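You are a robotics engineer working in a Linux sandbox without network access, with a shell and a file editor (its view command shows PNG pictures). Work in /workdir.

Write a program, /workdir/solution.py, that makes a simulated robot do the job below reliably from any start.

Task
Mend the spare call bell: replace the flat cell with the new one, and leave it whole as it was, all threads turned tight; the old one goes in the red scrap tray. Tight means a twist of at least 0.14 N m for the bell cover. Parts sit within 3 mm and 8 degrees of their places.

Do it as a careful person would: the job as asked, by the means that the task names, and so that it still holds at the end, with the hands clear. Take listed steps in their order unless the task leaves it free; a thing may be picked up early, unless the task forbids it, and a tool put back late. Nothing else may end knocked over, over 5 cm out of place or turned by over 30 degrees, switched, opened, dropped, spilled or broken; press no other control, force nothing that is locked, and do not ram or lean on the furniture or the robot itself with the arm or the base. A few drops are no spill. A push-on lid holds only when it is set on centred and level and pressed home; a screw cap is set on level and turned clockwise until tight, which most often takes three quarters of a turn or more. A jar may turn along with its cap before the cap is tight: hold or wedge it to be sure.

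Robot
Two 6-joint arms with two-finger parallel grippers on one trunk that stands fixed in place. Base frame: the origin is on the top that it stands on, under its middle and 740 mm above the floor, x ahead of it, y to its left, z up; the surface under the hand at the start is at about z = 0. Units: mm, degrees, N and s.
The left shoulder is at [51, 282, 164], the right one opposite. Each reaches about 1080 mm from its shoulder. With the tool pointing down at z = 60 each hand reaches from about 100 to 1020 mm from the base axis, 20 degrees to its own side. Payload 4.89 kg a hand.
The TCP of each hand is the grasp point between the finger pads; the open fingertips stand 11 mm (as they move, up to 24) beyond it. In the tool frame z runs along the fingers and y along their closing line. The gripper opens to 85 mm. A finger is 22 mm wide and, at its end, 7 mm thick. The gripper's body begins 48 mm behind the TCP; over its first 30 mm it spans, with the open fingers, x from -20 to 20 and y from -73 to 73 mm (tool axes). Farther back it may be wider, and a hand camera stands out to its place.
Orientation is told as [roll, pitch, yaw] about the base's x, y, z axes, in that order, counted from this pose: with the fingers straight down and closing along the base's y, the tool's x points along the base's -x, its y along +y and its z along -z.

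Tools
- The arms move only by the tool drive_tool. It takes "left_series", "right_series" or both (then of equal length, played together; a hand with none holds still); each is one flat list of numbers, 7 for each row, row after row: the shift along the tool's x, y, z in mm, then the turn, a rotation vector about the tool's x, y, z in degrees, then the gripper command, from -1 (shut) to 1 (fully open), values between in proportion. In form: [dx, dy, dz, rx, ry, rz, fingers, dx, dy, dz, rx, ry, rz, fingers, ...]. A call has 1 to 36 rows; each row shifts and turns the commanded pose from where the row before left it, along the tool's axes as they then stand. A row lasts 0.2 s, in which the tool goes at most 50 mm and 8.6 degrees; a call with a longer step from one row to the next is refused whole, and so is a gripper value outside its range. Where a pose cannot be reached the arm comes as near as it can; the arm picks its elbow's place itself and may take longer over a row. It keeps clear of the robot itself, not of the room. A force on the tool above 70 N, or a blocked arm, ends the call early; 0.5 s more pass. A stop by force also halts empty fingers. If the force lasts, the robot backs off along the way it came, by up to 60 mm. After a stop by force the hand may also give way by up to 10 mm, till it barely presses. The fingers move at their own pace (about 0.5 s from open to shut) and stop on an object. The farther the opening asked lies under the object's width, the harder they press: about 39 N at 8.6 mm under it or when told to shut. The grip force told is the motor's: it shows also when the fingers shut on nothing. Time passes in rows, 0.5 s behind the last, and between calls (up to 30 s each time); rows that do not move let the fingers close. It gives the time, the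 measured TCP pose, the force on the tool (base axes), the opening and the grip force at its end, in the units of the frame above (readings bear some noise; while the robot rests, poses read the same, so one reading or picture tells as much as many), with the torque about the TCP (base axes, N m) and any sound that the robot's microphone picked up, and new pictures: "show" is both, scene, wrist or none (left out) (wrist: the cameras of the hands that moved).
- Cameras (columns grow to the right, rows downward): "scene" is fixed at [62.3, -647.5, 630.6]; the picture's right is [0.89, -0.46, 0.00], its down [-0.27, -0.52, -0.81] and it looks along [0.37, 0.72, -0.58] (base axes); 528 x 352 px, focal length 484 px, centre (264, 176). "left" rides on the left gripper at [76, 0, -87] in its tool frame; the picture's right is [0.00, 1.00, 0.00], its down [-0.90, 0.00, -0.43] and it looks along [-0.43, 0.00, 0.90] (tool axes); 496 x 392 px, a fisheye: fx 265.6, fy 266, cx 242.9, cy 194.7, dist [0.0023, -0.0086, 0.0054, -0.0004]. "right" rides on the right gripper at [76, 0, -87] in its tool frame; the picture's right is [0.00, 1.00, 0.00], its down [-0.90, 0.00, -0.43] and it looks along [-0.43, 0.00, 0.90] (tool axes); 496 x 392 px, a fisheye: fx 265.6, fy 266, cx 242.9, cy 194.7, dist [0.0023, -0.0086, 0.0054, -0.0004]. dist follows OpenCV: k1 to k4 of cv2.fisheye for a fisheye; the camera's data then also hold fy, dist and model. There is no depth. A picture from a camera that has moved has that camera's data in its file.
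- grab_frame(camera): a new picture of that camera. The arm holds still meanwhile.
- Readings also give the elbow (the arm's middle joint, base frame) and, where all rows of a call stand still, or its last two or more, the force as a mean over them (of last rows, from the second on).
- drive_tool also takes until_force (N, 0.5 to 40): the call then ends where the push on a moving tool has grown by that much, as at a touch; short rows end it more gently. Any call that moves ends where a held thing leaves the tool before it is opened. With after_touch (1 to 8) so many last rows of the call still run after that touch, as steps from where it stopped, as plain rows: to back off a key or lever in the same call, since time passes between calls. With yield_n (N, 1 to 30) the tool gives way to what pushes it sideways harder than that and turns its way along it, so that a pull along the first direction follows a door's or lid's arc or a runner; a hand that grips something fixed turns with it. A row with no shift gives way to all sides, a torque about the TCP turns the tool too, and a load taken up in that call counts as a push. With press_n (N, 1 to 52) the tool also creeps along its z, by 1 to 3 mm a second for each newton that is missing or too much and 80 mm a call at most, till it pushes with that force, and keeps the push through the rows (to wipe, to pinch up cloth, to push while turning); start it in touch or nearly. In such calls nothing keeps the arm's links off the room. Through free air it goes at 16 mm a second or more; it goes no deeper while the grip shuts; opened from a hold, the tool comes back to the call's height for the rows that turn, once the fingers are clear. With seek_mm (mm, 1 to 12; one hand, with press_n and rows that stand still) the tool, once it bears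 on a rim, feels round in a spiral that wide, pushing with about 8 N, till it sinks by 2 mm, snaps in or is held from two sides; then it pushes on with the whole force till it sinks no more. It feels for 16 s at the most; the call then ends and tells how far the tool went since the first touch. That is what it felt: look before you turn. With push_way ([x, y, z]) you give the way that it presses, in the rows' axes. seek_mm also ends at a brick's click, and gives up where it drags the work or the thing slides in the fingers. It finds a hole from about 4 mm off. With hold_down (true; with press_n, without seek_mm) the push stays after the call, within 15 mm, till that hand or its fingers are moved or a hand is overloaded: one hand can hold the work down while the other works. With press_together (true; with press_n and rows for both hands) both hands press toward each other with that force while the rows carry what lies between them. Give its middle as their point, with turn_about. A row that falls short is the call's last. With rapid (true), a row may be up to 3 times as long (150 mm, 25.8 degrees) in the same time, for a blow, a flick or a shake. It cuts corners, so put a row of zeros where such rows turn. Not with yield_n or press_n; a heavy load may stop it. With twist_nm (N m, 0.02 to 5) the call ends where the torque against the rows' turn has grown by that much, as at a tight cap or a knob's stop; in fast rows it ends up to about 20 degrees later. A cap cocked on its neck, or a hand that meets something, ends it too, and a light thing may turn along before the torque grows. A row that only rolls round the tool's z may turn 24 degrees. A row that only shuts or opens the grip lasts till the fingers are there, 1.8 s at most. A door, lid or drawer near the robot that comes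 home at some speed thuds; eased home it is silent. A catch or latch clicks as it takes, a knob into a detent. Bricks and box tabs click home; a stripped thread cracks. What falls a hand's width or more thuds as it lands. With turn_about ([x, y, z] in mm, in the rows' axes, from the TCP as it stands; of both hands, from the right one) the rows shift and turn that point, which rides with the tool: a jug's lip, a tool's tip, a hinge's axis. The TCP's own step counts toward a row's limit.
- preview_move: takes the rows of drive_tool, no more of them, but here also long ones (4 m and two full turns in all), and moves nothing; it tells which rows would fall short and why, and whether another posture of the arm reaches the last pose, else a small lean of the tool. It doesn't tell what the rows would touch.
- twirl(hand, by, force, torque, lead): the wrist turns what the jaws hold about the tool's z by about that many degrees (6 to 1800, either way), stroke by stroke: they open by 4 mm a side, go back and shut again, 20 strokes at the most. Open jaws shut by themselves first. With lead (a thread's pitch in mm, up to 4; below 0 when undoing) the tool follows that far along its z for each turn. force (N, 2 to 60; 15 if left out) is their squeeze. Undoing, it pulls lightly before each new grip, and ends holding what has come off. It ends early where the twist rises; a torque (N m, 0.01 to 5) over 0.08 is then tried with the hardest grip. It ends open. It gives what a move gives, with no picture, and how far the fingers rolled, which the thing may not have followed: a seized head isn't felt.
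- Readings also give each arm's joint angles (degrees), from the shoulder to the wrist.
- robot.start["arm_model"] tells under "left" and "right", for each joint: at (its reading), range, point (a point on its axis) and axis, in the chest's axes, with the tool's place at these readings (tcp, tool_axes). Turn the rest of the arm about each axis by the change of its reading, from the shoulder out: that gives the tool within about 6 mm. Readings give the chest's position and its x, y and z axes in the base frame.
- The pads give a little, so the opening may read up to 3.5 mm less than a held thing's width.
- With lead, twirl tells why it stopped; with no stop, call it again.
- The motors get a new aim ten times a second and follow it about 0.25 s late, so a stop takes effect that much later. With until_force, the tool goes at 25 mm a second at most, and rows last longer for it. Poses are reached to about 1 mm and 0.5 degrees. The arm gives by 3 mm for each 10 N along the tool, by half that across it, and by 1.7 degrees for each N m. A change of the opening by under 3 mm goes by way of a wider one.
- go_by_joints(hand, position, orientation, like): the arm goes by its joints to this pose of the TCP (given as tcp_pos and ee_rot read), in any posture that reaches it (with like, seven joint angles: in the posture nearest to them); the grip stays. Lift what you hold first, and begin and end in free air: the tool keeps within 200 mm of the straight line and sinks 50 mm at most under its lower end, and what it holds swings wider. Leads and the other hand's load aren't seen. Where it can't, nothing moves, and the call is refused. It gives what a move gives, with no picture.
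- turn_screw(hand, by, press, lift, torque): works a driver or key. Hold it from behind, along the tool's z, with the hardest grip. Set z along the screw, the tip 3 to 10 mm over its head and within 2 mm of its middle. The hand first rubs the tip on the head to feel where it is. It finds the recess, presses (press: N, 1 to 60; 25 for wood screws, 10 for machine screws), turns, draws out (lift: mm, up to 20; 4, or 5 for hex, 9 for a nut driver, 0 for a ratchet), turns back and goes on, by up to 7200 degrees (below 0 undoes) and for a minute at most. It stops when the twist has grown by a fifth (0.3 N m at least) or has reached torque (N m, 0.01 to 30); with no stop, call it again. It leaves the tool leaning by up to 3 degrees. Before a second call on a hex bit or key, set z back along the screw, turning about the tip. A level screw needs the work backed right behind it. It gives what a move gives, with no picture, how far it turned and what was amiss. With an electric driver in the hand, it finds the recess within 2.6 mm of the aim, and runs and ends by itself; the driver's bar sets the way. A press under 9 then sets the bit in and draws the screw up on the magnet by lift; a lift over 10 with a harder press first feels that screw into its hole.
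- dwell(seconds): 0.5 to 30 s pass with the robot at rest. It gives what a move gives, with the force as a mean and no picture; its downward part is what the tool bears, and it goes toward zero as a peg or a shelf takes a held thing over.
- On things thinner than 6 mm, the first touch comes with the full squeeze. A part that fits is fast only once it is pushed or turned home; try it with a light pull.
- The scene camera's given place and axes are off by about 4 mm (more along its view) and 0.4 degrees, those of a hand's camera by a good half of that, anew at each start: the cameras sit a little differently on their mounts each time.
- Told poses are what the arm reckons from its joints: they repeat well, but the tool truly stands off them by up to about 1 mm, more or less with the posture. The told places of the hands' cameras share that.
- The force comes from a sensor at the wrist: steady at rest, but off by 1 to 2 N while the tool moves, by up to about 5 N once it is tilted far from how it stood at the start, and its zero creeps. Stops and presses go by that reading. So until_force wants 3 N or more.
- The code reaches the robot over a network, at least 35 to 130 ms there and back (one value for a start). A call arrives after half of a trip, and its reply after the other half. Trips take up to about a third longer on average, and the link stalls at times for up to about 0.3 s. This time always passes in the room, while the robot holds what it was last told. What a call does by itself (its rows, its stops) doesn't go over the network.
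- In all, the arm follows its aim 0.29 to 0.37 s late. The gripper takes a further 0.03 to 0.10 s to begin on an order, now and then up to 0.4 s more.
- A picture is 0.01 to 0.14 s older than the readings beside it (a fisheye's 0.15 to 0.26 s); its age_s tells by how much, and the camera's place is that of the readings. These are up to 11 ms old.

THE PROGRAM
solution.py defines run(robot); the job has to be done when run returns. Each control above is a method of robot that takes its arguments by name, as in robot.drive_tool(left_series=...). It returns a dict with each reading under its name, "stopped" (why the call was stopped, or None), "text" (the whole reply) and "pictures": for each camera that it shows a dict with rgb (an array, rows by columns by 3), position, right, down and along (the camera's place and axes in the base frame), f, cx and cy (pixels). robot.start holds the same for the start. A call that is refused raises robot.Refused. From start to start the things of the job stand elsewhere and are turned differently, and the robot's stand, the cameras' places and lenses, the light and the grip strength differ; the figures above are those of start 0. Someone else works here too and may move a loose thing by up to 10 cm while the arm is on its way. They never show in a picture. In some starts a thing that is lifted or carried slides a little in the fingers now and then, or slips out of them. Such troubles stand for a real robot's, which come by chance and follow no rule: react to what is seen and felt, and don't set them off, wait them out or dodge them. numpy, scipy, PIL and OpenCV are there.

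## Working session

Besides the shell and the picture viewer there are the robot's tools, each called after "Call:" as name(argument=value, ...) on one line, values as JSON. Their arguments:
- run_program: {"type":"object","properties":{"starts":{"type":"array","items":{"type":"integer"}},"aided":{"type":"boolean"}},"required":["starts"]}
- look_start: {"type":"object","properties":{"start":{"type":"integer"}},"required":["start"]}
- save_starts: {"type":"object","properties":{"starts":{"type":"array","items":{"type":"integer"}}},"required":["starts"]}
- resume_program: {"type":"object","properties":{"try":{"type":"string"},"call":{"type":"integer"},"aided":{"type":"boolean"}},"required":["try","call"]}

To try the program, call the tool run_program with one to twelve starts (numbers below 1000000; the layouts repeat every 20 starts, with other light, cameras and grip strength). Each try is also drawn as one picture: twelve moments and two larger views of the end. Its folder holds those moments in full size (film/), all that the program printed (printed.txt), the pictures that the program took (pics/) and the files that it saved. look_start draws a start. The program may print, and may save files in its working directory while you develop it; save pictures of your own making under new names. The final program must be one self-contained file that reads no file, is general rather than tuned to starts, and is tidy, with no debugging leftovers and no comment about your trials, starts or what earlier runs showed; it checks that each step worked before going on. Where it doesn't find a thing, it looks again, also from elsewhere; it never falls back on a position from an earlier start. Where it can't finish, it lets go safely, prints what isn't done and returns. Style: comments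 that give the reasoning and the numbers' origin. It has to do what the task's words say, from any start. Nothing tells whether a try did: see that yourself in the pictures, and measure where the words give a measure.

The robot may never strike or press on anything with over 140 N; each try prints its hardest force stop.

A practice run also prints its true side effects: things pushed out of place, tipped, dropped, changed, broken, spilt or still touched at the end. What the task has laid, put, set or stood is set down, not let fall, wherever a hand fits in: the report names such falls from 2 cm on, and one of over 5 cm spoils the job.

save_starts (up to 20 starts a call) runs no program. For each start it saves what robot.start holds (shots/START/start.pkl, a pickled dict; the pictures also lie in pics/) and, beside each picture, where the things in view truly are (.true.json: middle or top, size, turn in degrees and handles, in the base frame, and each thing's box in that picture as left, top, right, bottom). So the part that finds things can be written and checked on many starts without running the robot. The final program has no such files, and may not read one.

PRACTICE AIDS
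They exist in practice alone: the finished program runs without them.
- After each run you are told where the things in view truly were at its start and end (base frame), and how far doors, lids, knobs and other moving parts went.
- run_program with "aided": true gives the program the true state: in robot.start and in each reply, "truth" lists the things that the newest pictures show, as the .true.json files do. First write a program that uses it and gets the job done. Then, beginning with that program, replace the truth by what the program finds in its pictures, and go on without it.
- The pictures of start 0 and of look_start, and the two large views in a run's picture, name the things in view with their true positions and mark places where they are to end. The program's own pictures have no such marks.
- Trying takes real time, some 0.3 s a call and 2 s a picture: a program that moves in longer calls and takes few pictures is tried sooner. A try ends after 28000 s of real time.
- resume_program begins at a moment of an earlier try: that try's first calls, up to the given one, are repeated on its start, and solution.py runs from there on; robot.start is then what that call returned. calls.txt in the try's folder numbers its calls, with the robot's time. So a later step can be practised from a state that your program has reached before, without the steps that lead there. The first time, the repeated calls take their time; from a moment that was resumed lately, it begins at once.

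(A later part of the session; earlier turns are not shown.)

```bash
cd /workdir; sed -n 420,800p dev/main.py
```

```text
        poses = [pose for pose in poses for _ in range(2)][:-1]
        rows = self.rows(poses, step, turn)
        for first in range(0, len(rows), 36):
            series = rows[first:first + 36].ravel().tolist()
            reply = self.rig.call('drive_tool', **{f'{self.side}_series': series}, **options)
            stop, short = reply['stopped'] or '', 'out of reach' in reply['text']
            lost = self.load and ('left the tool' in stop or self.width < self.load_width - 4)
            if not (stop or short or lost):
                continue
            for hand in self.rig.hands:
                hand.resync()
            if lost:
                raise Mishap(f'the {self.load.name} slipped from the fingers')
            if 'left the tool' in stop:  # Empty fingers only came clear of something.
                return self.move(poses[-1], step=step, turn=turn, **options)
            if short or 'until_force' not in options:
                raise Mishap(f'the {self.side} hand could not go on: {stop or "out of reach"}')
            return True
        self.pose, self.axes = poses[-1], poses[-1].axes
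        return False

    def lift(self, height, step=20.0):
        self.move(self.pose.raised(height), step=step)

    def settle(self, pose):
        """Go to the pose within half a millimetre; sticking joints leave twice that at first."""
        self.move(pose, step=10)
        for _ in range(8):
            miss = pose.point - self.point
            if apart(pose.point, self.point) < 0.5 and abs(miss[2]) < 0.7:
                break
            self.move(self.pose.shifted(0.7 * miss))

    def touch(self, depth, force=4.0, step=2.0):
        """Feel down by up to depth. 4 N is just over the sensor's error in motion."""
        return self.move(self.pose.raised(-depth), step=step, until_force=force)

    def feel_in(self, over, shifts, height, beyond):
        """Feel down from there, shifted each way in turn, till the TCP gets to that height."""
        for shift in shifts:
            self.settle(over.shifted(shift))
            self.touch(over.point[2] - height + beyond, step=1.5)
            if self.point[2] < height + 2:
                return True
        return False

    def roll(self, yaw):
        """Turn the upright tool on the spot; such rows may be long, but must be pure."""
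        self.move(self.pose._replace(lean=0.0))
        self.move(self.pose._replace(yaw=yaw), turn=16)

    def grip(self, opening):
        self.opening = opening
        self.move(self.pose)

    def release(self, opening):
        self.load = None
        self.grip(opening)

    def look(self):
        """A picture in free air, after a still row: pictures are up to 0.26 s old."""
        self.move(self.pose, show='wrist')
        self.resync()
        return View(self.rig.reply['pictures'][self.side], self.width, self.mount)


# ------------------------------------------------------------------------------ the job

OVERVIEW = 260     # TCP height from which the camera takes in the whole work area
HANG = 29          # the most that fingertips or a held thing hang under the TCP
BAY_LEAN = 45      # Only a corner of the fingertips fits between the posts beside the cell.
CELL_LENGTH = 28
THREAD_PITCH = 2   # The cover sits on two turns of thread.
TIGHT = 0.24       # N m: well over the 0.14 asked for, as the wrist reads it roughly


class Grip(NamedTuple):
    cost: float
    pose: Pose
    width: float


class Job:
    def __init__(self, robot):
        self.rig = Rig(robot)
        self.helper, self.worker = self.rig.hands
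        self.bell = None        # the bell's axis on the table
        self.sides = None       # the yaws toward the nest's four sides,
        self.plus = None        # and that of them which is toward the bay's plus end
        self.views = []         # views from high up, which tell where tall things stand
        self.places = {}        # where each thing that is not held was last known to be
        self.spots = {}         # the bare, level spots on which things were laid
        self.seated = set()     # the things that were felt to go home in the bell
        self.missed = []        # the grips that came to nothing, since the last good one

    def steps(self):
        """What is to be done; each step returns True once it sees that it is done."""
        return [
            ('find the bell', self.find_bell),
            ('lay the new cell ready', self.lay_cell_ready),
            ('take the cover off', lambda: self.take_off(COVER)),
            ('take the key off', lambda: self.take_off(KEY)),
            ('take the switch board off', lambda: self.take_off(BOARD)),
            ('put the old cell in the tray', self.scrap_old_cell),
            ('fit the new cell', self.fit_new_cell),
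            ('put the switch board back', lambda: self.put_on(BOARD)),
            ('put the key back', lambda: self.put_on(KEY)),
            ('screw the cover tight', self.screw_cover_on),
        ]

    def achieve(self, step):
        """Repeat a step till it is done: two rounds if all goes well, the rest for mishaps."""
        trouble, upset = 'it did not come right', False
        for _ in range(10):
            try:
                if upset:
                    self.recover()
                upset = False
                if step():
                    return
            except Mishap as mishap:
                trouble, upset = mishap, True
        raise Failure(trouble)

    # ---- getting about

    def top(self, points, reach):
        """The height of the tallest thing within reach of these points.

        The bare foot's pins (36 mm) are higher than the tray and anything set aside.
        """
        return max([36] + [place[2] + thing.tall for thing, place in self.places.items()
                           if apart(points, place).min() < reach])

    def route(self, hand, goal):
        """A way to goal that is low, so that nothing can fall far, yet clear of everything.

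        Long ways follow a lane between the robot's post and the leaflet behind the bell.
        """
        start = Pose(at(self.bell, HIGH) - [20, 0, 0]) if hand.parked else hand.pose
        turn = abs(goal.yaw - start.yaw) + abs(goal.lean - start.lean)
        short = apart(start.point, goal.point) < 70 and turn < 30
        ends = [pose.point if short else np.array([
            np.clip(pose.point[0], min(200, self.bell[0]), self.bell[0]), pose.point[1], 0])
            for pose in (start, goal)]
        bends = [start.point, *ends, goal.point]
        path = np.concatenate([np.linspace(a, b, 30) for a, b in zip(bends, bends[1:])])
        floor = self.top(path, 90) + 5 + HANG
        first, last = max(start.point[2], floor), max(goal.point[2], floor)
        poses = [start._replace(point=at(point, first)) for point in bends[:2]]
        poses += [goal._replace(point=at(point, last)) for point in bends[2:]] + [goal]
        if abs(goal.yaw - start.yaw) > 60 and min(abs(start.lean), abs(goal.lean)) > 10:
            # Turning all the while it leans, the hand would sweep wide.
            poses.insert(2, Pose((poses[1].point + poses[2].point) / 2, (start.yaw + goal.yaw) / 2))
        return [pose for before, pose in zip([hand.pose] + poses, poses)
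                if pose is goal or np.linalg.norm(pose.point - before.point) > 0.5
                or pose[1:] != before[1:]]

    def can_go(self, hand, goal):
        """The preview takes the other arm as it stands, so that one makes room first."""
        self.park(self.helper if hand is self.worker else self.worker)
        return hand.reaches(self.route(hand, goal))

    def travel(self, hand, goal):
        if not self.can_go(hand, goal):  # Over the bell there is room to turn.
            hand.move(*self.route(hand, hand.pose._replace(point=at(self.bell, 95))))
        hand.move(*self.route(hand, goal), step=25 if hand.load else 35)

    def park(self, hand):
        """Take a hand out to its own side, out of the other's way."""
        if hand.parked:
            return
        if hand.pose.point[2] < HIGH - 10 and self.bell is not None:
            hand.move(*self.route(hand, Pose(at(self.bell, OVERVIEW) - [20, 0, 0])))
        hand.move(hand.pose._replace(point=at(hand.pose.point, HIGH)),
                  Pose(np.array([380.0, -PARKED * hand.sign, HIGH])))

    def ground(self, points):
        """The height of what is fixed there: the nest's frame, its base, or the table."""
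        out = np.max([(points - self.bell) @ heading(yaw) for yaw in self.sides], axis=0)
        return np.select([out < 40, out < 48], [20, 12], 0)

    def crowding(self, pose, opening, fresh=None):
        """Count the points of the gripper's outline that are not known to be in empty space.

        Those that are known to be in the nest count fivefold.
        """
        points = gripper_outline(pose, opening)[None]
        height = points[..., 2]
        # Low things come and go, so for them only a fresh view counts.
        free = (height > 35) & np.any([view.shows_free(points) for view in self.views], axis=0)
        free |= (height > 58) & (apart(points, self.bell) < 65)
        if fresh:
            free |= fresh.shows_free(points)
        return np.count_nonzero(~free) + 4 * np.count_nonzero(height < self.ground(points))

    def choose(self, hands, options, opening, fresh=None):
        """Of (cost, pose) pairs that these hands reach, that of least cost plus crowding."""
        ranked = sorted(options, key=lambda o: o[0] + self.crowding(o[1], opening, fresh))
        for _, pose in ranked:
            if all(self.can_go(hand, pose) for hand in hands):
                return pose
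        raise Mishap('no place within reach will do')

    # ---- finding things

    def survey(self, hand, point, lean):
        hand.move(Pose(np.array([point[0], point[1] * hand.sign, HIGH], float), 0, lean))
        self.views.append(hand.look())
        return self.views[-1].find(NEST, np.array([330.0, 0, 0]), 350)

    def overview(self, yaw=0):
        self.travel(self.worker, Pose(at(self.bell, OVERVIEW) - [20, 0, 0], yaw))
        return self.worker.look()

    def find_bell(self):
        """Find the nest, pick the working hand, and calibrate its camera on the bell."""
        left, right = self.rig.hands
        self.views = []
        self.park(left)
        right.move(right.pose._replace(point=at(right.pose.point, HIGH)))
        # The leaning view looks back to the robot's own foot.
        stations = [((250, -60), 28), ((300, -20), 0)]
        nest = best([self.survey(right, *station) for station in stations])
        for point in ((450, -250), (450, 150)):
            if nest.score < NEST.sure:
                nest = self.survey(right, point, 0)
        if nest.score < NEST.sure:
            raise Mishap('the blue nest is not to be seen')
        self.bell, self.sides = nest.place, nest.yaw + np.arange(0, 360, 90)
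        # The working hand leans out to its own side, which it can do only across the middle.
        self.worker, self.helper = (right, left) if self.bell[1] > -10 else (left, right)
        if self.worker is left:
            self.park(right)
            for station in stations[::-1]:
                self.survey(left, *station)
        hand = self.worker
        self.places = {thing: at(self.bell, thing.seat) for thing in (COVER, KEY, BOARD, OLD_CELL)}

        # From beyond the bell, the camera sees past the leaflet how much room it leaves.
        for yaw in (90, -90):
            hand.move(Pose(at(self.bell, HIGH) + [170, 0, 0], yaw))
            self.views.append(hand.look())
        hand.move(Pose(at(self.bell, HIGH) - [20, 0, 0], -90))
        high = [self.overview(yaw) for yaw in (-90, 0, 90)]
        close = []
        for height, ahead, yaws in ((115, 50, (90, 0, -90)), (85, 0, (-90, 0, 90))):
            for yaw in yaws:
                hand.move(Pose(at(self.bell, height) + ahead * heading(yaw), yaw))
                close.append(hand.look())
        hand.mount, self.bell = calibrate(high + close, self.bell)
        self.views += high + close
        # The plus marks peep out from under the cover on one of the nest's four sides.
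        self.plus = max(self.sides, key=lambda yaw: sum(
            view.match(FOOT, self.bell, yaw, 4, 1.0).score for view in close[:3]))
        for thing in (NEW_CELL, TRAY):
            self.places[thing] = best(self.scan(view, thing) for view in self.views[:-6]).place
        return True

    def scan(self, view, thing):
        """The likeliest place of a thing anywhere around the bell."""
        return view.find(thing.pattern, self.bell, 330, on_table=thing is not TRAY)

    def resting(self, thing, point):
        """The point at the height of what a thing would lie on there."""
        return at(point, thing.seat if apart(point, self.bell) < 20 else self.ground(point))

    def look_at(self, thing, place, side=0):
        """A close look, with the thing in the upper part of the picture, clear of the fingers."""
        hand = self.worker
        spot = np.array([50.0, 0, 140 if thing is TRAY else 70])  # in the tool's axes
        options = []
        for turn, lean in product(range(0, 360, 45), (0, 25, 45)):
            yaw = hand.within_range(turn)
            point = place + thing.pattern.height * UP - attitude(yaw, lean) @ spot
            cost = abs(yaw - side) / 30 + lean / 10
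            options.append((cost, Pose(at(point, max(point[2], 85)), yaw, lean)))
        self.travel(hand, self.choose([hand], options, hand.opening))
        return hand.look()

    def guesses(self, thing):
        """Where to look, and with which yaw.

        First the last known place, then the likeliest ones in fresh overviews; and these from
        three sides, as from some the polished cover mirrors something dark.
        """
        yield self.places[thing], 0
        views = [self.overview(yaw) for yaw in (0, -90, 90)]
        self.travel(self.worker, Pose(np.array([250, -60 * self.worker.sign, HIGH], float), 0, 28))
        views.append(self.worker.look())
        matches = sorted((self.scan(view, thing) for view in views), key=lambda m: -m.score)
        places = [match.place for match in matches if match.score > 0.35]
        places += [self.places[thing], self.bell]
        for side, (i, place) in product((0, 90, -90), enumerate(places)):
            if all(apart(place, other) > 20 for other in places[:i]):
                yield place, side

    def recognise(self, view, thing, place, reach, share=1.0):
        """The thing's match within reach of place, if it scores that share of a sure one."""
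        match = view.find(thing.pattern, place, reach)
        if thing in (NEW_CELL, OLD_CELL):  # They differ only in the colour of their bodies.
            other = OLD_CELL if thing is NEW_CELL else NEW_CELL
            if view.find(other.pattern, match.place, 1.5, match.yaw, 0).score > match.score:
                return None
        return match if match.score > share * thing.pattern.sure else None

    def sightings(self, thing):
        """Follow up each guess, till the camera is right above something like the thing."""
        for place, side in self.guesses(thing):
            for _ in range(3):
                place = self.resting(thing, place)
                view = self.look_at(thing, place, side)
                match = self.recognise(view, thing, place, 45, share=0.7)
                if not match:
                    break
                level = self.resting(thing, match.place)[2] == place[2]
                if apart(match.place, place) < 15 and level:
                    yield match, view
                    break
                place = match.place

    def locate(self, thing):
        """Find a thing afresh: the first sure sighting, else the best, as it may lie tilted."""
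        seen = []
        for match, view in self.sightings(thing):
            seen.append((match, view))
            if match.score > thing.pattern.sure:
                break
        if not seen:
            raise Mishap(f'the {thing.name} is not to be found')
        match, view = max(seen, key=lambda sighting: sighting[0].score)
        self.places[thing] = match.place
        return match, view

    def see_foot(self, view):
        """The foot has nearly 1 mm and 2 degrees of play in the nest; farther off, it is out."""
        foot = view.find(FOOT, self.bell, 15, self.plus, 15)
        if foot.score < FOOT.sure:
            raise Mishap('the foot is not to be seen')
        if apart(foot.place, self.bell) > 3:
            self.push_foot_back(foot)
            raise Mishap('the foot has ridden up on the frame of its nest')
        return foot

    def push_foot_back(self, foot):
        """Push on the edge that lies on the frame, till the foot drops into its nest."""
        hand = self.worker
        yaw = max(self.sides, key=lambda yaw: (foot.place - self.bell) @ heading(yaw))
        # The tips pass 2 mm over the frame, till their edges are 1 mm within the foot's 28.
        end = tips_at(at(self.bell, 22) + (27 + 11) * heading(yaw), wrap(yaw, 0, 180), 0)
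        self.descend(hand, end.shifted(18 * heading(yaw)), 20)
        hand.move(end, step=3, until_force=8)
        hand.move(hand.pose.shifted(5 * heading(yaw) + 25 * UP))

    def free_spots(self, room):
        """Bare places of that radius on the robot's side of the bell, with their costs."""
        view = self.overview()
        points = grid(self.bell, 0, 60, 4.0)
        bare = cv2.medianBlur(view.shows_free(points).astype(np.uint8), 3)
        spare = cv2.distanceTransform(bare, cv2.DIST_L2, 5) * 4.0 - room
        good = (spare >= 0) & (points[..., 0] < self.bell[0] + 10)
        if NEW_CELL in self.spots:  # The leaning fingers need more room than the cell.
            good &= apart(points, self.spots[NEW_CELL]) > room + 20
        # Near the bell, not cramped, and not far over on the other hand's side.
        across = np.maximum(points[..., 1] * self.worker.sign - 100, 0)
        costs = (apart(points, self.bell) - 2 * np.minimum(spare, 10) + across) / 20
        spots = []
        for cost, point in sorted(zip(costs[good], points[good]), key=lambda spot: spot[0]):
            if len(spots) < 30 and all(apart(point, other) > 25 for _, other in spots):
                spots.append((cost, point))
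        return spots, view

    def on_spot(self, thing, match):
        """Anywhere else, a thing that fell or was moved may lie tilted or out of reach."""
        return thing in self.spots and apart(match.place, self.spots[thing]) < 12

    # ---- taking and setting down

    def plan_grip(self, hands, thing, grips, view):
        """The best of these grips, and its hand; the helper fetches what the worker cannot."""
        plans = []
```

```bash
cd /workdir; sed -n 800,1200p dev/main.py; cat dev/hook.py; cat dev/brief.sh
```

```text
        plans = []
        for hand, grip in product(hands, grips):
            pose = grip.pose._replace(yaw=hand.within_range(grip.pose.yaw))
            cost = grip.cost + self.crowding(pose, grip.width + thing.slack, view)
            cost += 8 * (hand is self.helper) + abs(pose.yaw - 42 * hand.sign) / 200
            cost += 4 * sum(abs(wrap(pose.yaw - other.yaw, 0, 180)) < 5
                            and apart(pose.point, other.point) < 5 for other in self.missed)
            plans.append((hand, grip._replace(cost=cost, pose=pose)))
        for hand, grip in sorted(plans, key=lambda plan: plan[1].cost):
            if self.can_go(hand, grip.pose):
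                return hand, grip
        raise Mishap(f'no hand can reach the {thing.name}')

    def descend(self, hand, pose, opening):
        """Bring the open fingers down round a thing; they stay over whatever they meet."""
        hand.grip(opening)
        self.travel(hand, pose.raised(25))
        if hand.touch(25, step=4):
            hand.lift(1.5)
        else:
            hand.settle(pose)

    def hold(self, hand, thing, width, refuge, squeeze=6):
        """Shut on a thing; 6 mm under its width gives some 27 N, short of the full 39 N."""
        hand.grip(width - squeeze)
        if not -3 < hand.width - width < 7:  # A tilted thing is caught at a wider place.
            raise Mishap(f'the fingers missed the {thing.name}')
        hand.load, hand.load_width, hand.refuge = thing, hand.width, refuge
        self.seated.discard(thing)
        del self.places[thing]

    def take(self, hand, thing, grip, refuge):
        self.missed.append(grip.pose)
        self.descend(hand, grip.pose, grip.width + thing.slack)
        self.hold(hand, thing, grip.width, refuge)
        self.missed.clear()

    def set_down(self, hand, pose):
        """Lower what the hand holds till it bears, there or up to 8 mm off, and let go."""
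        self.travel(hand, pose.raised(10))
        if not hand.touch(18):
            raise Mishap(f'nothing bears the {hand.load.name}')
        self.let_go(hand, hand.load_width + 10)

    def let_go(self, hand, opening):
        self.places[hand.load] = self.resting(hand.load, hand.tips)
        hand.release(opening)
        hand.lift(25)

    def recover(self):
        """After a mishap: set down what is still held, and get both hands into free air."""
        for hand in (self.helper, self.worker):
            hand.resync()
            load = hand.load
            if load and hand.width > hand.load_width - 4:
                try:
                    self.set_down(hand, hand.refuge)
                except Mishap:
                    if hand.width > hand.load_width - 4:
                        hand.touch(hand.tips[2] + 5)
            if hand.load:
                self.let_go(hand, min(hand.width + 10, 85))
            elif hand.point[2] < 100:
                hand.grip(min(hand.width + 6, 85))
                hand.move(hand.pose.shifted(-35 * hand.pose.axes[:, 2]))

    # ---- the three upper parts

    def part_grip(self, hands, part, match, view, turn=0.0):
        """A grip from above that, turned by that much, also leaves room at the bell."""
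        first, step = (match.yaw, 90) if part is BOARD else (0, 45)
        grips = []
        for yaw in first + np.arange(0, 360, step):
            seated = Pose(at(self.bell, part.seat + part.grip), wrap(yaw + turn))
            cost = abs(seated.yaw) / 15 + self.crowding(seated, part.width + part.slack)
            grips.append(Grip(cost, Pose(match.place + part.grip * UP, yaw), part.width))
        return self.plan_grip(hands, part, grips, view)

    def take_off(self, part):
        """Bring a part, unturned, from wherever it is to a free spot in the worker's reach."""
        if self.on_spot(part, self.locate(part)[0]):
            return True
        spots, fresh = self.free_spots(part.room)
        match, view = self.locate(part)
        hand, grip = self.part_grip(self.rig.hands, part, match, view)
        options = [(cost, grip.pose._replace(point=at(point, part.grip))) for cost, point in spots]
        spot = self.choose({hand, self.worker}, options, part.width + part.slack, fresh)
        if part is COVER and apart(match.place, self.bell) < 4:
            self.unscrew(match.place, spot)
        else:
            self.take(hand, part, grip, spot)
        self.spots[part] = spot.point
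        self.set_down(hand, spot)
        return False

    def unscrew(self, place, refuge):
        """Turn the cover off its thread and hold it.

        The strokes are made here, as twirl's trial pull would lift the whole loose bell.
        """
        hand = self.worker
        self.descend(hand, Pose(at(place, COVER.seat + COVER.grip), -81), COVER.width + COVER.slack)
        strokes = 5  # of 162 degrees: the thread's two turns and a quarter to spare
        for _ in range(3):
            for _ in range(strokes):
                hand.roll(-81)
                hand.grip(COVER.width - 6)
                hand.roll(81)
                hand.grip(COVER.width + 10)
            # Hold it with the camera on the side of the plus marks.
            hand.roll(float(np.clip(wrap(self.plus + 180), -90, 90)))
            hand.lift(2 * THREAD_PITCH)
            self.hold(hand, COVER, COVER.width, refuge)
            hand.lift(16, step=4)
            # If the foot came along, its marks seem to have moved by 7 mm.
            foot = hand.look().find(FOOT, self.bell, 12, self.plus, 4)
            if foot.score > 0.45 and apart(foot.place, self.bell) < 3.5:
                return
            hand.touch(20)
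            self.places[COVER] = place
            hand.release(COVER.width + 10)
            hand.settle(hand.pose._replace(point=at(place, COVER.seat + COVER.grip)))
            strokes = 2
        raise Mishap('the cover does not come off')

    def seat(self, part, height):
        """Take a part and lower it onto the bell, till its underside is felt at that height."""
        foot = self.see_foot(self.look_at(part, at(self.bell, 20)))
        match, view = self.locate(part)
        if not self.on_spot(part, match):
            raise Mishap(f'the {part.name} has been moved')
        turn = wrap(foot.yaw - match.yaw, 0, 180) if part is BOARD else 0.0
        hand, grip = self.part_grip([self.worker], part, match, view, turn)
        self.take(hand, part, grip, grip.pose)
        home = Pose(at(foot.place, height + part.grip), grip.pose.yaw + turn)
        over = home.raised(self.top(self.bell[None], 30) + 4 - height)
        self.travel(hand, over)
        # Short of its seat a part stands 3 mm or more too high, on pins, plunger or key.
        shifts = [0, *(1.1 * heading(home.yaw + side) for side in (0, 180, 90, 270))]
        if not hand.feel_in(over, shifts, home.point[2], beyond=5):
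            raise Mishap(f'the {part.name} does not go down on its seat')

    def sits(self, part):
        """Felt to go home, and seen in its place within half of the 3 mm and 8 degrees."""
        if part not in self.seated:
            return False
        match, view = self.locate(part)
        foot = self.see_foot(view)
        turned = abs(wrap(match.yaw - foot.yaw, 0, 180)) if part is BOARD else 0
        return apart(match.place, foot.place) < 1.5 and turned < 4

    def put_on(self, part):
        if self.sits(part):
            return True
        self.achieve(lambda: self.take_off(part))
        self.seat(part, part.seat)
        self.let_go(self.worker, part.width + part.slack)
        self.seated.add(part)
        return False

    def screw_cover_on(self):
        hand = self.worker
        if COVER in self.seated:  # The key must show in the middle of its hole.
            cover, view = self.locate(COVER)
            if self.recognise(view, KEY, at(cover.place, KEY.seat), 2):
                return True
        self.achieve(lambda: self.take_off(COVER))
        self.achieve(lambda: self.put_on(KEY))  # A cover that went wrong may have upset it.
        self.seat(COVER, COVER.seat + 2 * THREAD_PITCH)
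        hand.load, self.places[COVER] = None, at(self.bell, COVER.seat)
        turned, tight = 0.0, False
        for _ in range(3):
            text = self.rig.call('twirl', hand=hand.side, by=1080, force=20, lead=THREAD_PITCH,
                                 torque=TIGHT)['text']
            hand.resync()
            turned += abs(float(re.search(r'fingers rolled: (\S+)', text).group(1)))
            tight = 'rose to the torque' in text
            if tight:
                break
        hand.grip(COVER.width + COVER.slack)
        hand.lift(40)
        # A cover that binds well before its two turns is cocked, not tight.
        if tight and turned > 540:
            self.seated.add(COVER)
        return False

    # ---- the cells

    @property
    def bay_yaw(self):
        """The worker's yaw along the bay in which it leans out to its own side."""
        return wrap(self.plus, -90 * self.worker.sign, 180)

    def take_cell(self, thing):
        """Pick up a cell wherever it lies. Gives the hand, and the cell's yaw against its own."""
        cell, view = self.locate(thing)
        if self.in_bay(cell, view):
            self.pull_cell(thing)
            return self.worker, cell.yaw - self.bay_yaw
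        # Best across its middle; beside an obstacle off the middle, or by its two ends,
        # even a little askew; and leaning where an upright hand cannot go.
        ways = [*product((0, 180), (0, 7, -7), [0]),
                *product((90, -90, 80, -80, 100, -100), (0, 7, -7), [0]),
                *product((0, 180), [0], (20, -20, 35, -35))]
        grips = []
        for turn, shift, lean in ways:
            yaw, width = cell.yaw - turn, CELL_LENGTH if turn % 180 else thing.width
            pose = tips_at(cell.place + 2 * UP + shift * heading(yaw), yaw, lean, width)
            cost = (abs(wrap(turn, 0, 90)) + abs(shift) + abs(lean)) / 8
            cost += 3 * (width == CELL_LENGTH)
            grips.append(Grip(cost, pose, width))
        hand, grip = self.plan_grip(self.rig.hands, thing, grips, view)
        self.take(hand, thing, grip, grip.pose)
        return hand, cell.yaw - grip.pose.yaw

    def lies_ready(self, cell):
        return self.on_spot(NEW_CELL, cell) and abs(wrap(cell.yaw - self.plus)) < 15

    def lay_cell_ready(self):
        """Lay the new cell where the leaning hand can take it just as it must go into the bay."""
        if self.lies_ready(self.locate(NEW_CELL)[0]):
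            return True
        self.spots.pop(NEW_CELL, None)
        spots, fresh = self.free_spots(NEW_CELL.room)
        options = [(cost, tips_at(at(point, 3), self.bay_yaw, BAY_LEAN)) for cost, point in spots]
        pose = self.choose([self.worker], options, NEW_CELL.width + NEW_CELL.slack, fresh)
        spot = self.spots[NEW_CELL] = at(pose.point + tip_offset(pose.yaw, pose.lean), 2)
        hand, twist = self.take_cell(NEW_CELL)
        # Where the wrist cannot turn it all the way, the next round does the rest.
        options = [(100 * abs(off), tips_at(spot, hand.within_range(self.plus - twist + off),
                                            round(hand.pose.lean), hand.width))
                   for off in range(-150, 181, 30)]
        self.set_down(hand, self.choose([hand], options, hand.width))
        return False

    def look_into_bay(self):
        """Leaning, the camera is right over the bay and sees the foot between open fingers."""
        self.worker.grip(56)
        self.travel(self.worker, tips_at(at(self.bell, 52), self.bay_yaw, BAY_LEAN))
        view = self.worker.look()
        return self.see_foot(view), view

    def in_bay(self, cell, view):
        return (apart(cell.place, self.bell) < 20
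                and apart(cell.place, self.see_foot(view).place) < 5
                and abs(wrap(cell.yaw - self.plus, 0, 180)) < 15)

    def pull_cell(self, thing):
        """Pull a cell from the clip, while the other hand keeps the loose foot down."""
        hand, helper = self.worker, self.helper
        foot, _ = self.look_into_bay()
        yaw = wrap(foot.yaw, self.bay_yaw, 180)
        # The board's two pins stand on one diagonal; 4.5 degrees turn the fingers clear of them.
        grip = tips_at(at(foot.place, 24), yaw + 4.5, BAY_LEAN)
        hand.grip(13)
        hand.settle(grip.raised(14))

        # The helper comes from the far end, its fingers astride the foot's 49 mm thread ring.
        station = Pose(at(foot.place, HIGH) + [-10, 200 * hand.sign, 0], yaw)
        helper.opening = 48
        helper.move(station)
        for lean, swing in ((40, 0), (35, 0), (35, 10), (35, 20), (35, 30), (30, 30)):
            over = tips_at(at(foot.place, 30), yaw - swing * hand.sign, -lean, 48)
            back = over.shifted(-150 * over.axes[:, 2])
            if helper.reaches([back, over, over.raised(-16)]):
                break
        else:
            self.park(helper)
            raise Mishap('the other hand cannot reach the foot')
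        try:
            helper.move(back, over)
            helper.settle(over)
            if not (hand.touch(20) and helper.touch(16)) or hand.tips[2] > 26:
                raise Mishap(f'the fingers do not get down beside the {thing.name}')
            # The arms give 3 mm for 10 N: some 15 N each, against the clip's 5 N.
            helper.lift(-5)
            hand.lift(-4.5)
            self.hold(hand, thing, thing.width, grip, squeeze=10)
            hand.lift(22, step=5)
        finally:
            helper.grip(60)  # or it would draw the foot up by the ring
            helper.move(over, back, station)
            self.park(helper)

    def scrap_old_cell(self):
        tray, view = self.locate(TRAY)
        if (apart(self.places[OLD_CELL], self.bell) > 50
                and view.find(CELL_IN_TRAY, at(tray.place, 4), 40).score > CELL_IN_TRAY.sure):
            return True
        hand, _ = self.take_cell(OLD_CELL)
        # Along the tray's length, with the cell as level as the arm can manage there; the
        # tips go up to 9 mm past the middle, so that the leaning fingers clear the rim.
        options = [(abs(lean - hand.pose.lean) / 5 + abs(yaw - hand.pose.yaw) / 15,
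                    tips_at(at(tray.place, 6) - lean / 5 * heading(yaw), yaw, lean))
                   for yaw in hand.within_range(tray.yaw + np.array([0, 180]))
                   for lean in (45, 35, 25, 15, 0)]
        # Feel the way from over the rim, in case the tray has been moved meanwhile.
        self.travel(hand, self.choose([hand], options, hand.width).raised(TRAY.tall + 5))
        if not hand.touch(TRAY.tall + 15, step=4) or hand.tips[2] > TRAY.tall - 8:
            raise Mishap('the old cell does not get to the floor of the tray')
        self.let_go(hand, hand.load_width + 5)
        return False

    def fit_new_cell(self):
        hand = self.worker
        cell, view = self.locate(NEW_CELL)
        if self.in_bay(cell, view) and abs(wrap(cell.yaw - self.plus)) < 15:
            if NEW_CELL in self.seated and apart(cell.place, self.see_foot(view).place) < 1.5:
                return True
            self.press_cell_home()
            return False
        if not self.lies_ready(cell):
            self.achieve(self.lay_cell_ready)
        foot, _ = self.look_into_bay()

        hand.grip(24)
        self.travel(hand, tips_at(at(self.places[NEW_CELL], 30), self.bay_yaw, BAY_LEAN))
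        cell = self.recognise(hand.look(), NEW_CELL, self.places[NEW_CELL], 8)
        if not cell:
            raise Mishap('the new cell is no longer where it lay')
        # In the bay the tips get only some 2 mm under the cell's axis, so they may be no lower
        # here. The arm is up to 1 mm off in height: feel for the table.
        grip = tips_at(at(cell.place, 3.5), wrap(cell.yaw, self.bay_yaw, 180), BAY_LEAN)
        hand.settle(grip.raised(5))
        if not hand.touch(13) or hand.tips[2] > 2.5:
            raise Mishap('the fingers do not get down beside the new cell')
        hand.settle(grip.raised(hand.tips[2]))
        self.hold(hand, NEW_CELL, NEW_CELL.width, grip, squeeze=10)

        # It is only laid on the clip's jaws, 4.5 mm short of home: any deeper, the fingers
        # would wedge between the board's pins and lift the foot as they leave.
        laid = tips_at(at(foot.place, 27.5), wrap(foot.yaw, self.bay_yaw, 180), BAY_LEAN)
        self.travel(hand, laid.raised(14.5))
        # The contacts leave 1 mm at each end: aim with the cell as it now sits in the fingers.
        held = hand.look().find(NEW_CELL.pattern, hand.tips - 3.5 * UP, 8, foot.yaw, 0)
        along = (held.place - hand.tips) @ heading(foot.yaw)
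        if held.score < 0.35 or abs(along) > 3:
            raise Mishap('the new cell has shifted in the fingers')
        shifts = [(offset - along) * heading(foot.yaw) for offset in (0, -1, 1, -2, 2)]
        if not hand.feel_in(laid.raised(8.5), shifts, laid.point[2], beyond=1):
            raise Mishap('the new cell does not go between the contacts')
        self.let_go(hand, 16)
        return False

    def press_cell_home(self):
        """Push on the cell with the shut fingertips, and feel that it lies at its height."""
        hand = self.worker
        foot, _ = self.look_into_bay()
        hand.grip(0)
        hand.settle(tips_at(at(foot.place, 38), self.bay_yaw, BAY_LEAN))
        hand.touch(16, force=14)
        top = hand.tips[2]
        hand.lift(25)
        if abs(top - NEW_CELL.seat - NEW_CELL.tall) > 1.5:
            raise Mishap('the new cell does not go home')
        self.seated.add(NEW_CELL)


def run(robot):
    job = Job(robot)
    steps = job.steps()
    for i, (name, step) in enumerate(steps):
        try:
            job.achieve(step)
        except Failure as failure:
            print(f'Could not {name}: {failure}.')
            print('Not done: ' + '; '.join(name for name, _ in steps[i:]) + '.')
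            break
    else:
        print('The bell has its new cell and is closed tight; the old cell is in the tray.')
    try:
        job.recover()
        for hand in (job.helper, job.worker):
            job.park(hand)
    except Mishap as mishap:
        print(f'The hands could not be parked: {mishap}.')


# ---- practice hooks
import pickle, time as _time
_log = open('log.txt', 'w'); _S = dict(n=0, T={}, job=None, tag='')
def note(*a): print(*[np.round(x, 1).tolist() if isinstance(x, np.ndarray) else round(float(x), 2) if isinstance(x, (float, np.floating)) else x for x in a], file=_log, flush=True)
_call = Rig.call
def call(self, name, **k):
    r = _call(self, name, **k); _S['n'] += 1
    h = 'left' if 'left_series' in k or k.get('hand') == 'left' else 'right'
    note(_S['n'], r['clock'], name[:5], h[0], r[h+'_tcp_pos'], r[h+'_ee_rot'], 'F', r[h+'_force'], 'w', r[h+'_gripper_width'], r[h+'_grasp_force'],
         [x[:130] for x in r['text'].split('\n') if not x.startswith(('left_','right_','chest','clock','right joints','left joints','head'))])
    return r
Rig.call = call
_reaches = Hand.reaches
def reaches(self, poses):
    ok = _reaches(self, poses); _S['n'] += 1
    if not ok: note('    no', self.side, poses[-1].point, poses[-1].yaw, poses[-1].lean)
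    return ok
Hand.reaches = reaches
_look = Hand.look
def look(self):
    import sys
    v = _look(self); r = self.rig.reply; tag = sys._getframe(1).f_code.co_name
    if tag == 'look_at': tag = sys._getframe(1).f_locals['thing'].name.split()[0]
    d = dict(v.picture); d.update(side=self.side, reading={k: x for k, x in r.items() if k not in ('pictures', 'truth')}, truth=r.get('truth') or [], mount=self.mount)
    pickle.dump(d, open('%03d_%s.pkl' % (_S['n'], tag), 'wb'))
    for t in d['truth']:
        if 'centre' in t:
            o = _S['T'].get(t['name'])
            if o is not None and (np.abs(np.array(o['centre']) - t['centre']).max() > 1.5 or abs(wrap(o['yaw'] - t['yaw'])) > 4 or abs(o['tilt'] - t['tilt']) > 3):
                note('    T', t['name'], t['centre'], t['yaw'], t['tilt'])
            _S['T'][t['name']] = t
    return v
Hand.look = look
def _spy(name, show):
    old = getattr(Job, name)
    def new(self, *a, **k):
        r = old(self, *a, **k); show(self, r, *a); return r
    setattr(Job, name, new)
_spy('recognise', lambda s, r, v, t, p, reach: note('  see', t.name, *(r or ('NONE', v.find(t.pattern, p, reach)[:2]))))
_spy('see_foot', lambda s, r, v: note('  see foot', *r))
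_spy('choose', lambda s, r, h, o, op, f=None: len(o) != 24 and note('  chose', *r, 'crowd', s.crowding(r, op, f)))
_spy('plan_grip', lambda s, r, hs, t, g, v: note('  grip', r[0].side, t.name, r[1].cost, *r[1].pose, r[1].width))
_spy('find_bell', lambda s, r: note('  bell', s.worker.side, s.bell, s.plus, s.worker.mount, s.places[NEW_CELL], s.places[TRAY]))
_touch = Hand.touch
def touch(self, *a, **k):
    r = _touch(self, *a, **k)
    if r: note('  touch', self.side[0], self.load and self.load.name, 'tips', self.tips, 'tcp', self.point[2])
    return r
Hand.touch = touch
_init = Mishap.__init__
def init(self, *a): note('  MISHAP', *a); print('mishap', _S['n'], *a); _init(self, *a)
Mishap.__init__ = init
_steps = Job.steps
def steps(self):
    def wrapped(name, f):
        def g(): note('  ==', name); return f()
        return name, g
    return [wrapped(*s) for s in _steps(self)]
Job.steps = steps
_call2 = Rig.call
def call2(self, name, **k):
    r = _call2(self, name, **k)
    if name == 'twirl': note('  twirl', {a: b for a, b in r.items() if not a.startswith(('left', 'right', 'chest', 'truth', 'text', 'pictures'))})
    return r
Rig.call = call2
# brief.sh RUN [exclude] : the notable lines of a run
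grep -E "^  |'[a-z]" /workdir/runs/$1/log.txt | grep -vE 'changed by as much' | sed -E 's/^([0-9]+) [0-9.]+ (drive|twirl) (.) \[[^]]*\] \[[^]]*\] /\1 \3 /' | grep -vE "${2:-zzzz}" | cut -c1-${3:-140}
```

```bash
cd /workdir; bash dev/brief.sh 038_start118 'see |chose|  no ' 150 | sed -n '/put the switch board back/,$p' | head -150
```

```text
  == put the switch board back
  grip right switch board 17.2 [165.4, -85.6, 28.5] 1.11 0.0 12
  touch r switch board tips [206.0, -1.2, 40.3] tcp 64.8
  touch r switch board tips [205.6, -1.3, 40.6] tcp 65.1
  touch r switch board tips [204.0, -1.4, 40.6] tcp 65.1
  touch r switch board tips [205.5, -0.3, 36.5] tcp 61.0
  == put the switch board back
    T switch board [205.0, 0.0, 39.0] -90.0 0
  == put the key back
  grip right key 4.21 [116.8, 58.1, 28.7] 0.0 0.0 29
  touch r key tips [205.7, -1.2, 47.1] tcp 70.8
  == put the key back
    T bell key [206.0, -1.0, 49.0] -79.0 0
  == screw the cover tight
  grip right cover 12.21 [111.8, -89.9, 23.0] 0.0 0.0 57
  touch r cover tips [204.9, -0.7, 27.4] tcp 47.2
442 r F [0.2, -0.2, -0.1] w 70.7 0.1 ['fingers rolled: 304.0', 'strokes: 5', 'stopped: the twist at the wrist rose to the torque asked for']
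  twirl {'stopped': 'the twist at the wrist rose to the torque asked for', 'clock': 685.7, 'fingers rolled': 304.0, 'strokes': 5}
  == screw the cover tight
    T bell key [205.0, 0.0, 52.0] -122.0 0
    T bell cover [205.0, 0.0, 36.0] -62.0 0
  grip right cover 23.21 [205.3, -1.0, 43.0] 0.0 0.0 57
    T bell key [205.0, -1.0, 53.0] 42.0 0
    T bell cover [205.0, -1.0, 54.0] 28.0 0
  touch r cover tips [112.8, -85.1, 2.9] tcp 22.8
    T switch board [205.0, 0.0, 43.0] -96.0 0
    T bell cover [113.0, -85.0, 14.0] -62.0 0
  grip right cover 12.21 [112.6, -85.5, 23.0] 0.0 0.0 57
  touch r cover tips [205.3, -1.7, 35.9] tcp 56.0
  touch r cover tips [206.4, -2.3, 36.7] tcp 56.8
  touch r cover tips [204.0, -1.7, 35.1] tcp 55.2
  touch r cover tips [205.5, -1.4, 35.8] tcp 55.9
  touch r cover tips [205.5, -2.4, 35.9] tcp 56.0
  MISHAP the cover does not go down on its seat
  touch r cover tips [111.9, -85.7, 3.9] tcp 24.0
  == screw the cover tight
    T switch board [204.0, -1.0, 41.0] -93.0 9
    T bell key [202.0, -2.0, 51.0] 45.0 9
  grip right key 8.21 [201.4, -2.5, 70.7] 0.0 0.0 29
  touch r key tips [116.9, 58.0, 5.8] tcp 29.5
    T bell key [116.0, 58.0, 7.0] 45.0 0
  grip right key 5.21 [116.2, 57.5, 28.7] 0.0 0.0 29
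  touch r key tips [205.8, -1.2, 53.6] tcp 77.3
  touch r key tips [207.3, -1.5, 53.6] tcp 77.3
  touch r key tips [205.1, -1.8, 53.3] tcp 77.0
  touch r key tips [205.9, -1.1, 53.4] tcp 77.1
  touch r key tips [206.4, -2.4, 53.6] tcp 77.3
  MISHAP the key does not go down on its seat
  touch r key tips [115.7, 57.6, 4.9] tcp 28.6
  grip right key 5.21 [115.4, 56.6, 28.7] 0.0 0.0 29
  touch r key tips [205.9, -1.5, 53.5] tcp 77.2
  touch r key tips [206.8, -2.0, 53.5] tcp 77.2
  touch r key tips [205.4, -1.4, 53.3] tcp 77.0
  touch r key tips [206.2, -0.8, 53.5] tcp 77.2
  touch r key tips [206.0, -3.3, 53.4] tcp 77.1
  MISHAP the key does not go down on its seat
  touch r key tips [115.6, 56.8, 5.1] tcp 28.8
  grip right key 5.21 [116.2, 55.9, 28.7] 0.0 0.0 29
  touch r key tips [205.5, -2.1, 52.8] tcp 76.5
  touch r key tips [206.8, -2.3, 52.8] tcp 76.5
  touch r key tips [204.5, -2.7, 52.3] tcp 76.0
  touch r key tips [205.9, -0.8, 52.7] tcp 76.4
  touch r key tips [205.7, -3.1, 52.9] tcp 76.6
  MISHAP the key does not go down on its seat
  touch r key tips [116.1, 55.5, 4.6] tcp 28.3
  grip right key 6.21 [116.3, 54.6, 28.7] 0.0 0.0 29
  touch r key tips [204.7, -1.9, 53.2] tcp 76.9
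  touch r key tips [207.0, -1.2, 53.6] tcp 77.3
  touch r key tips [204.4, -2.0, 49.6] tcp 73.3
  touch r key tips [205.3, -0.8, 49.2] tcp 72.9
  touch r key tips [205.5, -2.2, 47.1] tcp 70.8
    T switch board [206.0, -1.0, 39.0] -90.0 0
    T bell key [206.0, -2.0, 49.0] 45.0 0
  grip right cover 12.21 [112.1, -86.5, 23.0] 0.0 0.0 57
  touch r cover tips [205.4, -1.1, 27.7] tcp 47.8
812 r F [1.1, 0.1, -0.8] w 70.0 0.1 ['fingers rolled: 721.0', 'strokes: 7', 'stopped: the twist at the wrist rose to the torque asked for']
  twirl {'stopped': 'the twist at the wrist rose to the torque asked for', 'clock': 1211.3, 'fingers rolled': 721.0, 'strokes': 7}
  == screw the cover tight
    T bell key [205.0, 0.0, 49.0] 45.0 0
    T bell cover [205.0, 0.0, 34.0] -55.0 0
```

```bash
cd /workdir; for r in 038_start97 038_start114 038_start120; do echo "=== $r"; grep -c . runs/$r/log.txt; bash dev/brief.sh $r 'zzzz' 120 | grep -E '==|MISHAP|NONE|    T ' | uniq -c | head -70; done
```

```text
=== 038_start97
443
      1   == find the bell
      2   == lay the new cell ready
      1     T new cell [165.0, 39.0, 5.0] -88.0 32
      1   == take the cover off
      1     T bell leaflet [544.0, 136.0, 133.0] -91.0 0
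      1   see cover NONE (0.12603987753391266, array([325.67321346,  84.45908882,   0.        ]))
      1   see cover NONE (0.1787736862897873, array([413.42321346,  25.58408882,   0.        ]))
      1   see cover NONE (0.10236290097236633, array([325.11071346,  82.20908882,   0.        ]))
      1     T bell cover [254.0, 50.0, 54.0] -1.0 0
      1   == take the cover off
      1     T bell cover [234.0, -79.0, 14.0] -91.0 0
      2   == take the key off
      1     T bell key [168.0, 106.0, 7.0] -90.0 0
      2   == take the switch board off
      1     T switch board [119.0, 73.0, 7.0] -90.0 0
      2   == put the old cell in the tray
      1     T flat cell [235.0, 260.0, 9.0] -94.0 7
      1   == fit the new cell
      1     T new cell [255.0, 49.0, 44.0] -92.0 28
      1   == fit the new cell
      1     T new cell [255.0, 49.0, 29.0] -91.0 29
      1   == fit the new cell
      1     T new cell [255.0, 49.0, 25.0] -91.0 32
      2   == put the switch board back
      1     T switch board [254.0, 51.0, 39.0] -91.0 0
      1     T bell foot [255.0, 51.0, 24.0] -90.0 0
      2   == put the key back
      1     T bell key [255.0, 50.0, 49.0] -90.0 0
      2   == screw the cover tight
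      1     T bell cover [255.0, 50.0, 34.0] -90.0 0
      1     T bell leaflet [570.0, 139.0, 133.0] -87.0 0
      1     T bell leaflet [604.0, 137.0, 133.0] -90.0 0
      1   see cover NONE (0.3880756199359894, array([524.61071346,  49.02158882,   0.        ]))
      1   see cover NONE (0.18117296695709229, array([488.42321346,  10.58408882,   0.        ]))
      1   see cover NONE (0.18438652157783508, array([485.42321346,  75.45908882,   0.        ]))
      1   see cover NONE (0.18430685997009277, array([487.29821346, -58.60341118,   0.        ]))
      1   see cover NONE (0.16988034546375275, array([488.04821346,  88.02158882,   0.        ]))
      1   see cover NONE (0.17361611127853394, array([491.04821346,  17.52158882,   0.        ]))
=== 038_start114
538
      1   == find the bell
      1   == lay the new cell ready
      1   MISHAP the fingers missed the new cell
      1   == lay the new cell ready
      1     T new cell [174.0, -281.0, 5.0] -122.0 118
      1   see new cell NONE (0.40113210678100586, array([ 156.98456343, -293.39776035,    0.        ]))
      1   == lay the new cell ready
      1     T new cell [157.0, -97.0, 5.0] -89.0 132
      1   == take the cover off
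      1     T bell cover [255.0, -100.0, 54.0] -2.0 0
      1   == take the cover off
      1     T bell cover [164.0, -13.0, 14.0] -92.0 0
      2   == take the key off
      1     T bell key [107.0, -84.0, 7.0] -90.0 0
      2   == take the switch board off
      1     T switch board [167.0, -148.0, 7.0] -90.0 0
      2   == put the old cell in the tray
      1     T flat cell [231.0, 93.0, 9.0] -90.0 56
      1   == fit the new cell
      1     T new cell [255.0, -101.0, 44.0] -90.0 130
      1   == fit the new cell
      1     T new cell [255.0, -100.0, 30.0] -90.0 130
      1   == fit the new cell
      1     T new cell [255.0, -100.0, 25.0] -90.0 127
      2   == put the switch board back
      1     T switch board [254.0, -101.0, 39.0] -90.0 0
      2   == put the key back
      1     T bell key [255.0, -101.0, 49.0] -90.0 0
      2   == screw the cover tight
      1     T bell cover [255.0, -100.0, 34.0] -91.0 0
=== 038_start120
437
      1   == find the bell
      2   == lay the new cell ready
      1     T new cell [207.0, 103.0, 5.0] -90.0 33
      1   == take the cover off
      1     T bell cover [255.0, 1.0, 54.0] 1.0 0
      1   == take the cover off
      1     T bell cover [151.0, -63.0, 14.0] -89.0 0
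      2   == take the key off
      1     T bell key [159.0, 1.0, 7.0] -89.0 0
      2   == take the switch board off
      1     T switch board [210.0, -90.0, 7.0] -89.0 0
      2   == put the old cell in the tray
      1     T flat cell [234.0, 210.0, 9.0] -94.0 11
      1   == fit the new cell
      1     T new cell [255.0, -2.0, 44.0] -90.0 36
      1   == fit the new cell
      1     T new cell [255.0, -1.0, 29.0] -90.0 36
      1   == fit the new cell
      1     T new cell [255.0, -1.0, 25.0] -90.0 33
      2   == put the switch board back
      1     T switch board [256.0, 0.0, 39.0] -90.0 0
      1     T bell cover [69.0, -113.0, 14.0] -93.0 0
      2   == put the key back
      1     T bell key [256.0, 0.0, 49.0] -89.0 0
      1   == screw the cover tight
      1   see cover NONE (0.16894645988941193, array([ 109.71924776, -109.94963742,    0.        ]))
      1     T bell cover [163.0, -86.0, 14.0] -94.0 0
      1   == screw the cover tight
      1     T bell key [254.0, 0.0, 49.0] -91.0 0
      1     T bell cover [255.0, 0.0, 34.0] -98.0 0
```

```bash
cd /workdir; ls runs/038_start97 | head -80; bash dev/brief.sh 038_start97 'zzzz' 160 | sed -n '/== take the cover off/,/== take the key off/p' | head -50; echo ......; bash dev/brief.sh 038_start97 'zzzz' 160 | tail -45; cat runs/038_start97/printed.txt
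```

```text
004_survey.pkl
006_survey.pkl
008_find_bell.pkl
010_find_bell.pkl
014_overview.pkl
017_overview.pkl
020_overview.pkl
022_find_bell.pkl
024_find_bell.pkl
026_find_bell.pkl
028_find_bell.pkl
030_find_bell.pkl
032_find_bell.pkl
036_new.pkl
039_overview.pkl
044_new.pkl
063_new.pkl
067_cover.pkl
070_overview.pkl
074_cover.pkl
077_overview.pkl
080_overview.pkl
083_overview.pkl
086_guesses.pkl
090_cover.pkl
094_cover.pkl
098_cover.pkl
102_cover.pkl
106_cover.pkl
112_cover.pkl
155_unscrew.pkl
164_cover.pkl
168_key.pkl
171_overview.pkl
175_key.pkl
195_key.pkl
199_switch.pkl
202_overview.pkl
206_switch.pkl
223_switch.pkl
227_tray.pkl
231_old.pkl
235_look_into_bay.pkl
262_tray.pkl
266_new.pkl
270_look_into_bay.pkl
274_fit_new_cell.pkl
281_fit_new_cell.pkl
289_new.pkl
293_look_into_bay.pkl
303_new.pkl
307_switch.pkl
311_switch.pkl
315_switch.pkl
339_switch.pkl
343_key.pkl
347_key.pkl
351_key.pkl
368_key.pkl
372_cover.pkl
376_key.pkl
380_cover.pkl
384_cover.pkl
406_cover.pkl
409_overview.pkl
412_overview.pkl
415_overview.pkl
418_guesses.pkl
422_cover.pkl
426_cover.pkl
430_cover.pkl
434_cover.pkl
438_cover.pkl
442_cover.pkl
446_cover.pkl
451_cover.pkl
455_cover.pkl
461_cover.pkl
calls.txt
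film
  == take the cover off
  see cover 0.56 [253.9, 51.0, 20.0] 0.0
  see cover 0.55 [253.7, 51.0, 20.0] 0.0
    T bell leaflet [544.0, 136.0, 133.0] -91.0 0
  see cover NONE (0.12603987753391266, array([325.67321346,  84.45908882,   0.        ]))
  see cover 0.56 [253.9, 51.0, 20.0] 0.0
  see cover NONE (0.1787736862897873, array([413.42321346,  25.58408882,   0.        ]))
  see cover 0.53 [254.1, 51.2, 20.0] 0.0
  see cover NONE (0.10236290097236633, array([325.11071346,  82.20908882,   0.        ]))
    no right [218.5, 15.6, 118.0] -135.0 0
    no right [200.9, -2.0, 90.3] -135.0 25
  see cover 0.54 [254.8, 50.8, 20.0] 0.0
  grip right cover 23.21 [253.9, 51.0, 43.0] 0.0 0.0 57
  chose [234.8, -77.9, 23.0] 0.0 0.0 crowd 0
    T bell cover [254.0, 50.0, 54.0] -1.0 0
  touch r cover tips [235.1, -78.0, 2.9] tcp 22.7
  == take the cover off
    T bell cover [234.0, -79.0, 14.0] -91.0 0
  see cover 0.82 [233.6, -78.4, 0.0] 0.0
  == take the key off
......
  grip right switch board 18.21 [118.3, 73.1, 28.5] 0.67 0.0 12
  touch r switch board tips [254.4, 49.8, 36.1] tcp 60.6
  == put the switch board back
    T switch board [254.0, 51.0, 39.0] -91.0 0
    T bell foot [255.0, 51.0, 24.0] -90.0 0
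  see switch board 0.76 [254.0, 51.4, 32.0] -91.56
  see foot 0.86 [254.2, 50.3, 0.0] 270.0
  == put the key back
  see key 0.85 [167.8, 106.1, 0.0] 0.0
  see foot 0.86 [254.6, 50.3, 0.0] 270.0
  see key 0.86 [167.7, 106.3, 0.0] 0.0
  grip right key 2.21 [167.7, 106.3, 28.7] 0.0 0.0 29
  touch r key tips [255.1, 50.7, 47.2] tcp 70.8
  == put the key back
    T bell key [255.0, 50.0, 49.0] -90.0 0
  see key 0.83 [255.0, 50.4, 42.0] 0.0
  see foot 0.85 [254.6, 50.3, 0.0] 270.0
  == screw the cover tight
  see cover 0.82 [233.8, -78.6, 0.0] 0.0
  see key 0.83 [255.1, 50.6, 42.0] 0.0
  see foot 0.85 [254.6, 50.3, 0.0] 270.0
  see foot 0.86 [254.6, 50.5, 0.0] 270.0
  see cover 0.82 [233.6, -78.2, 0.0] 0.0
  grip right cover 13.21 [233.6, -78.2, 23.0] 0.0 0.0 57
  touch r cover tips [254.7, 50.8, 27.5] tcp 47.3
400 r F [-0.1, -0.4, -0.2] w 70.7 0.0 ['fingers rolled: 717.0', 'strokes: 7', 'stopped: the twist at the wrist rose to the torque asked for']
  twirl {'stopped': 'the twist at the wrist rose to the torque asked for', 'clock': 707.6, 'fingers rolled': 717.0, 'strokes': 7}
  == screw the cover tight
    T bell cover [255.0, 50.0, 34.0] -90.0 0
  see cover 0.53 [253.9, 50.7, 20.0] 0.0
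    T bell leaflet [570.0, 139.0, 133.0] -87.0 0
  see cover 0.4 [494.2, 47.3, 0.0] 0.0
    T bell leaflet [604.0, 137.0, 133.0] -90.0 0
  see cover NONE (0.3880756199359894, array([524.61071346,  49.02158882,   0.        ]))
  see cover NONE (0.18117296695709229, array([488.42321346,  10.58408882,   0.        ]))
  see cover 0.52 [253.9, 50.9, 20.0] 0.0
  see cover NONE (0.18438652157783508, array([485.42321346,  75.45908882,   0.        ]))
  see cover NONE (0.18430685997009277, array([487.29821346, -58.60341118,   0.        ]))
  see cover 0.55 [254.0, 50.9, 20.0] 0.0
  see cover NONE (0.16988034546375275, array([488.04821346,  88.02158882,   0.        ]))
  see cover NONE (0.17361611127853394, array([491.04821346,  17.52158882,   0.        ]))
    no right [219.4, 14.8, 118.0] -135.0 0
    no right [201.8, -2.8, 90.3] -135.0 25
  see cover 0.67 [254.2, 50.3, 20.0] 0.0
  see key 0.86 [254.9, 50.3, 42.0] 0.0
The bell has its new cell and is closed tight; the old cell is in the tray.
```

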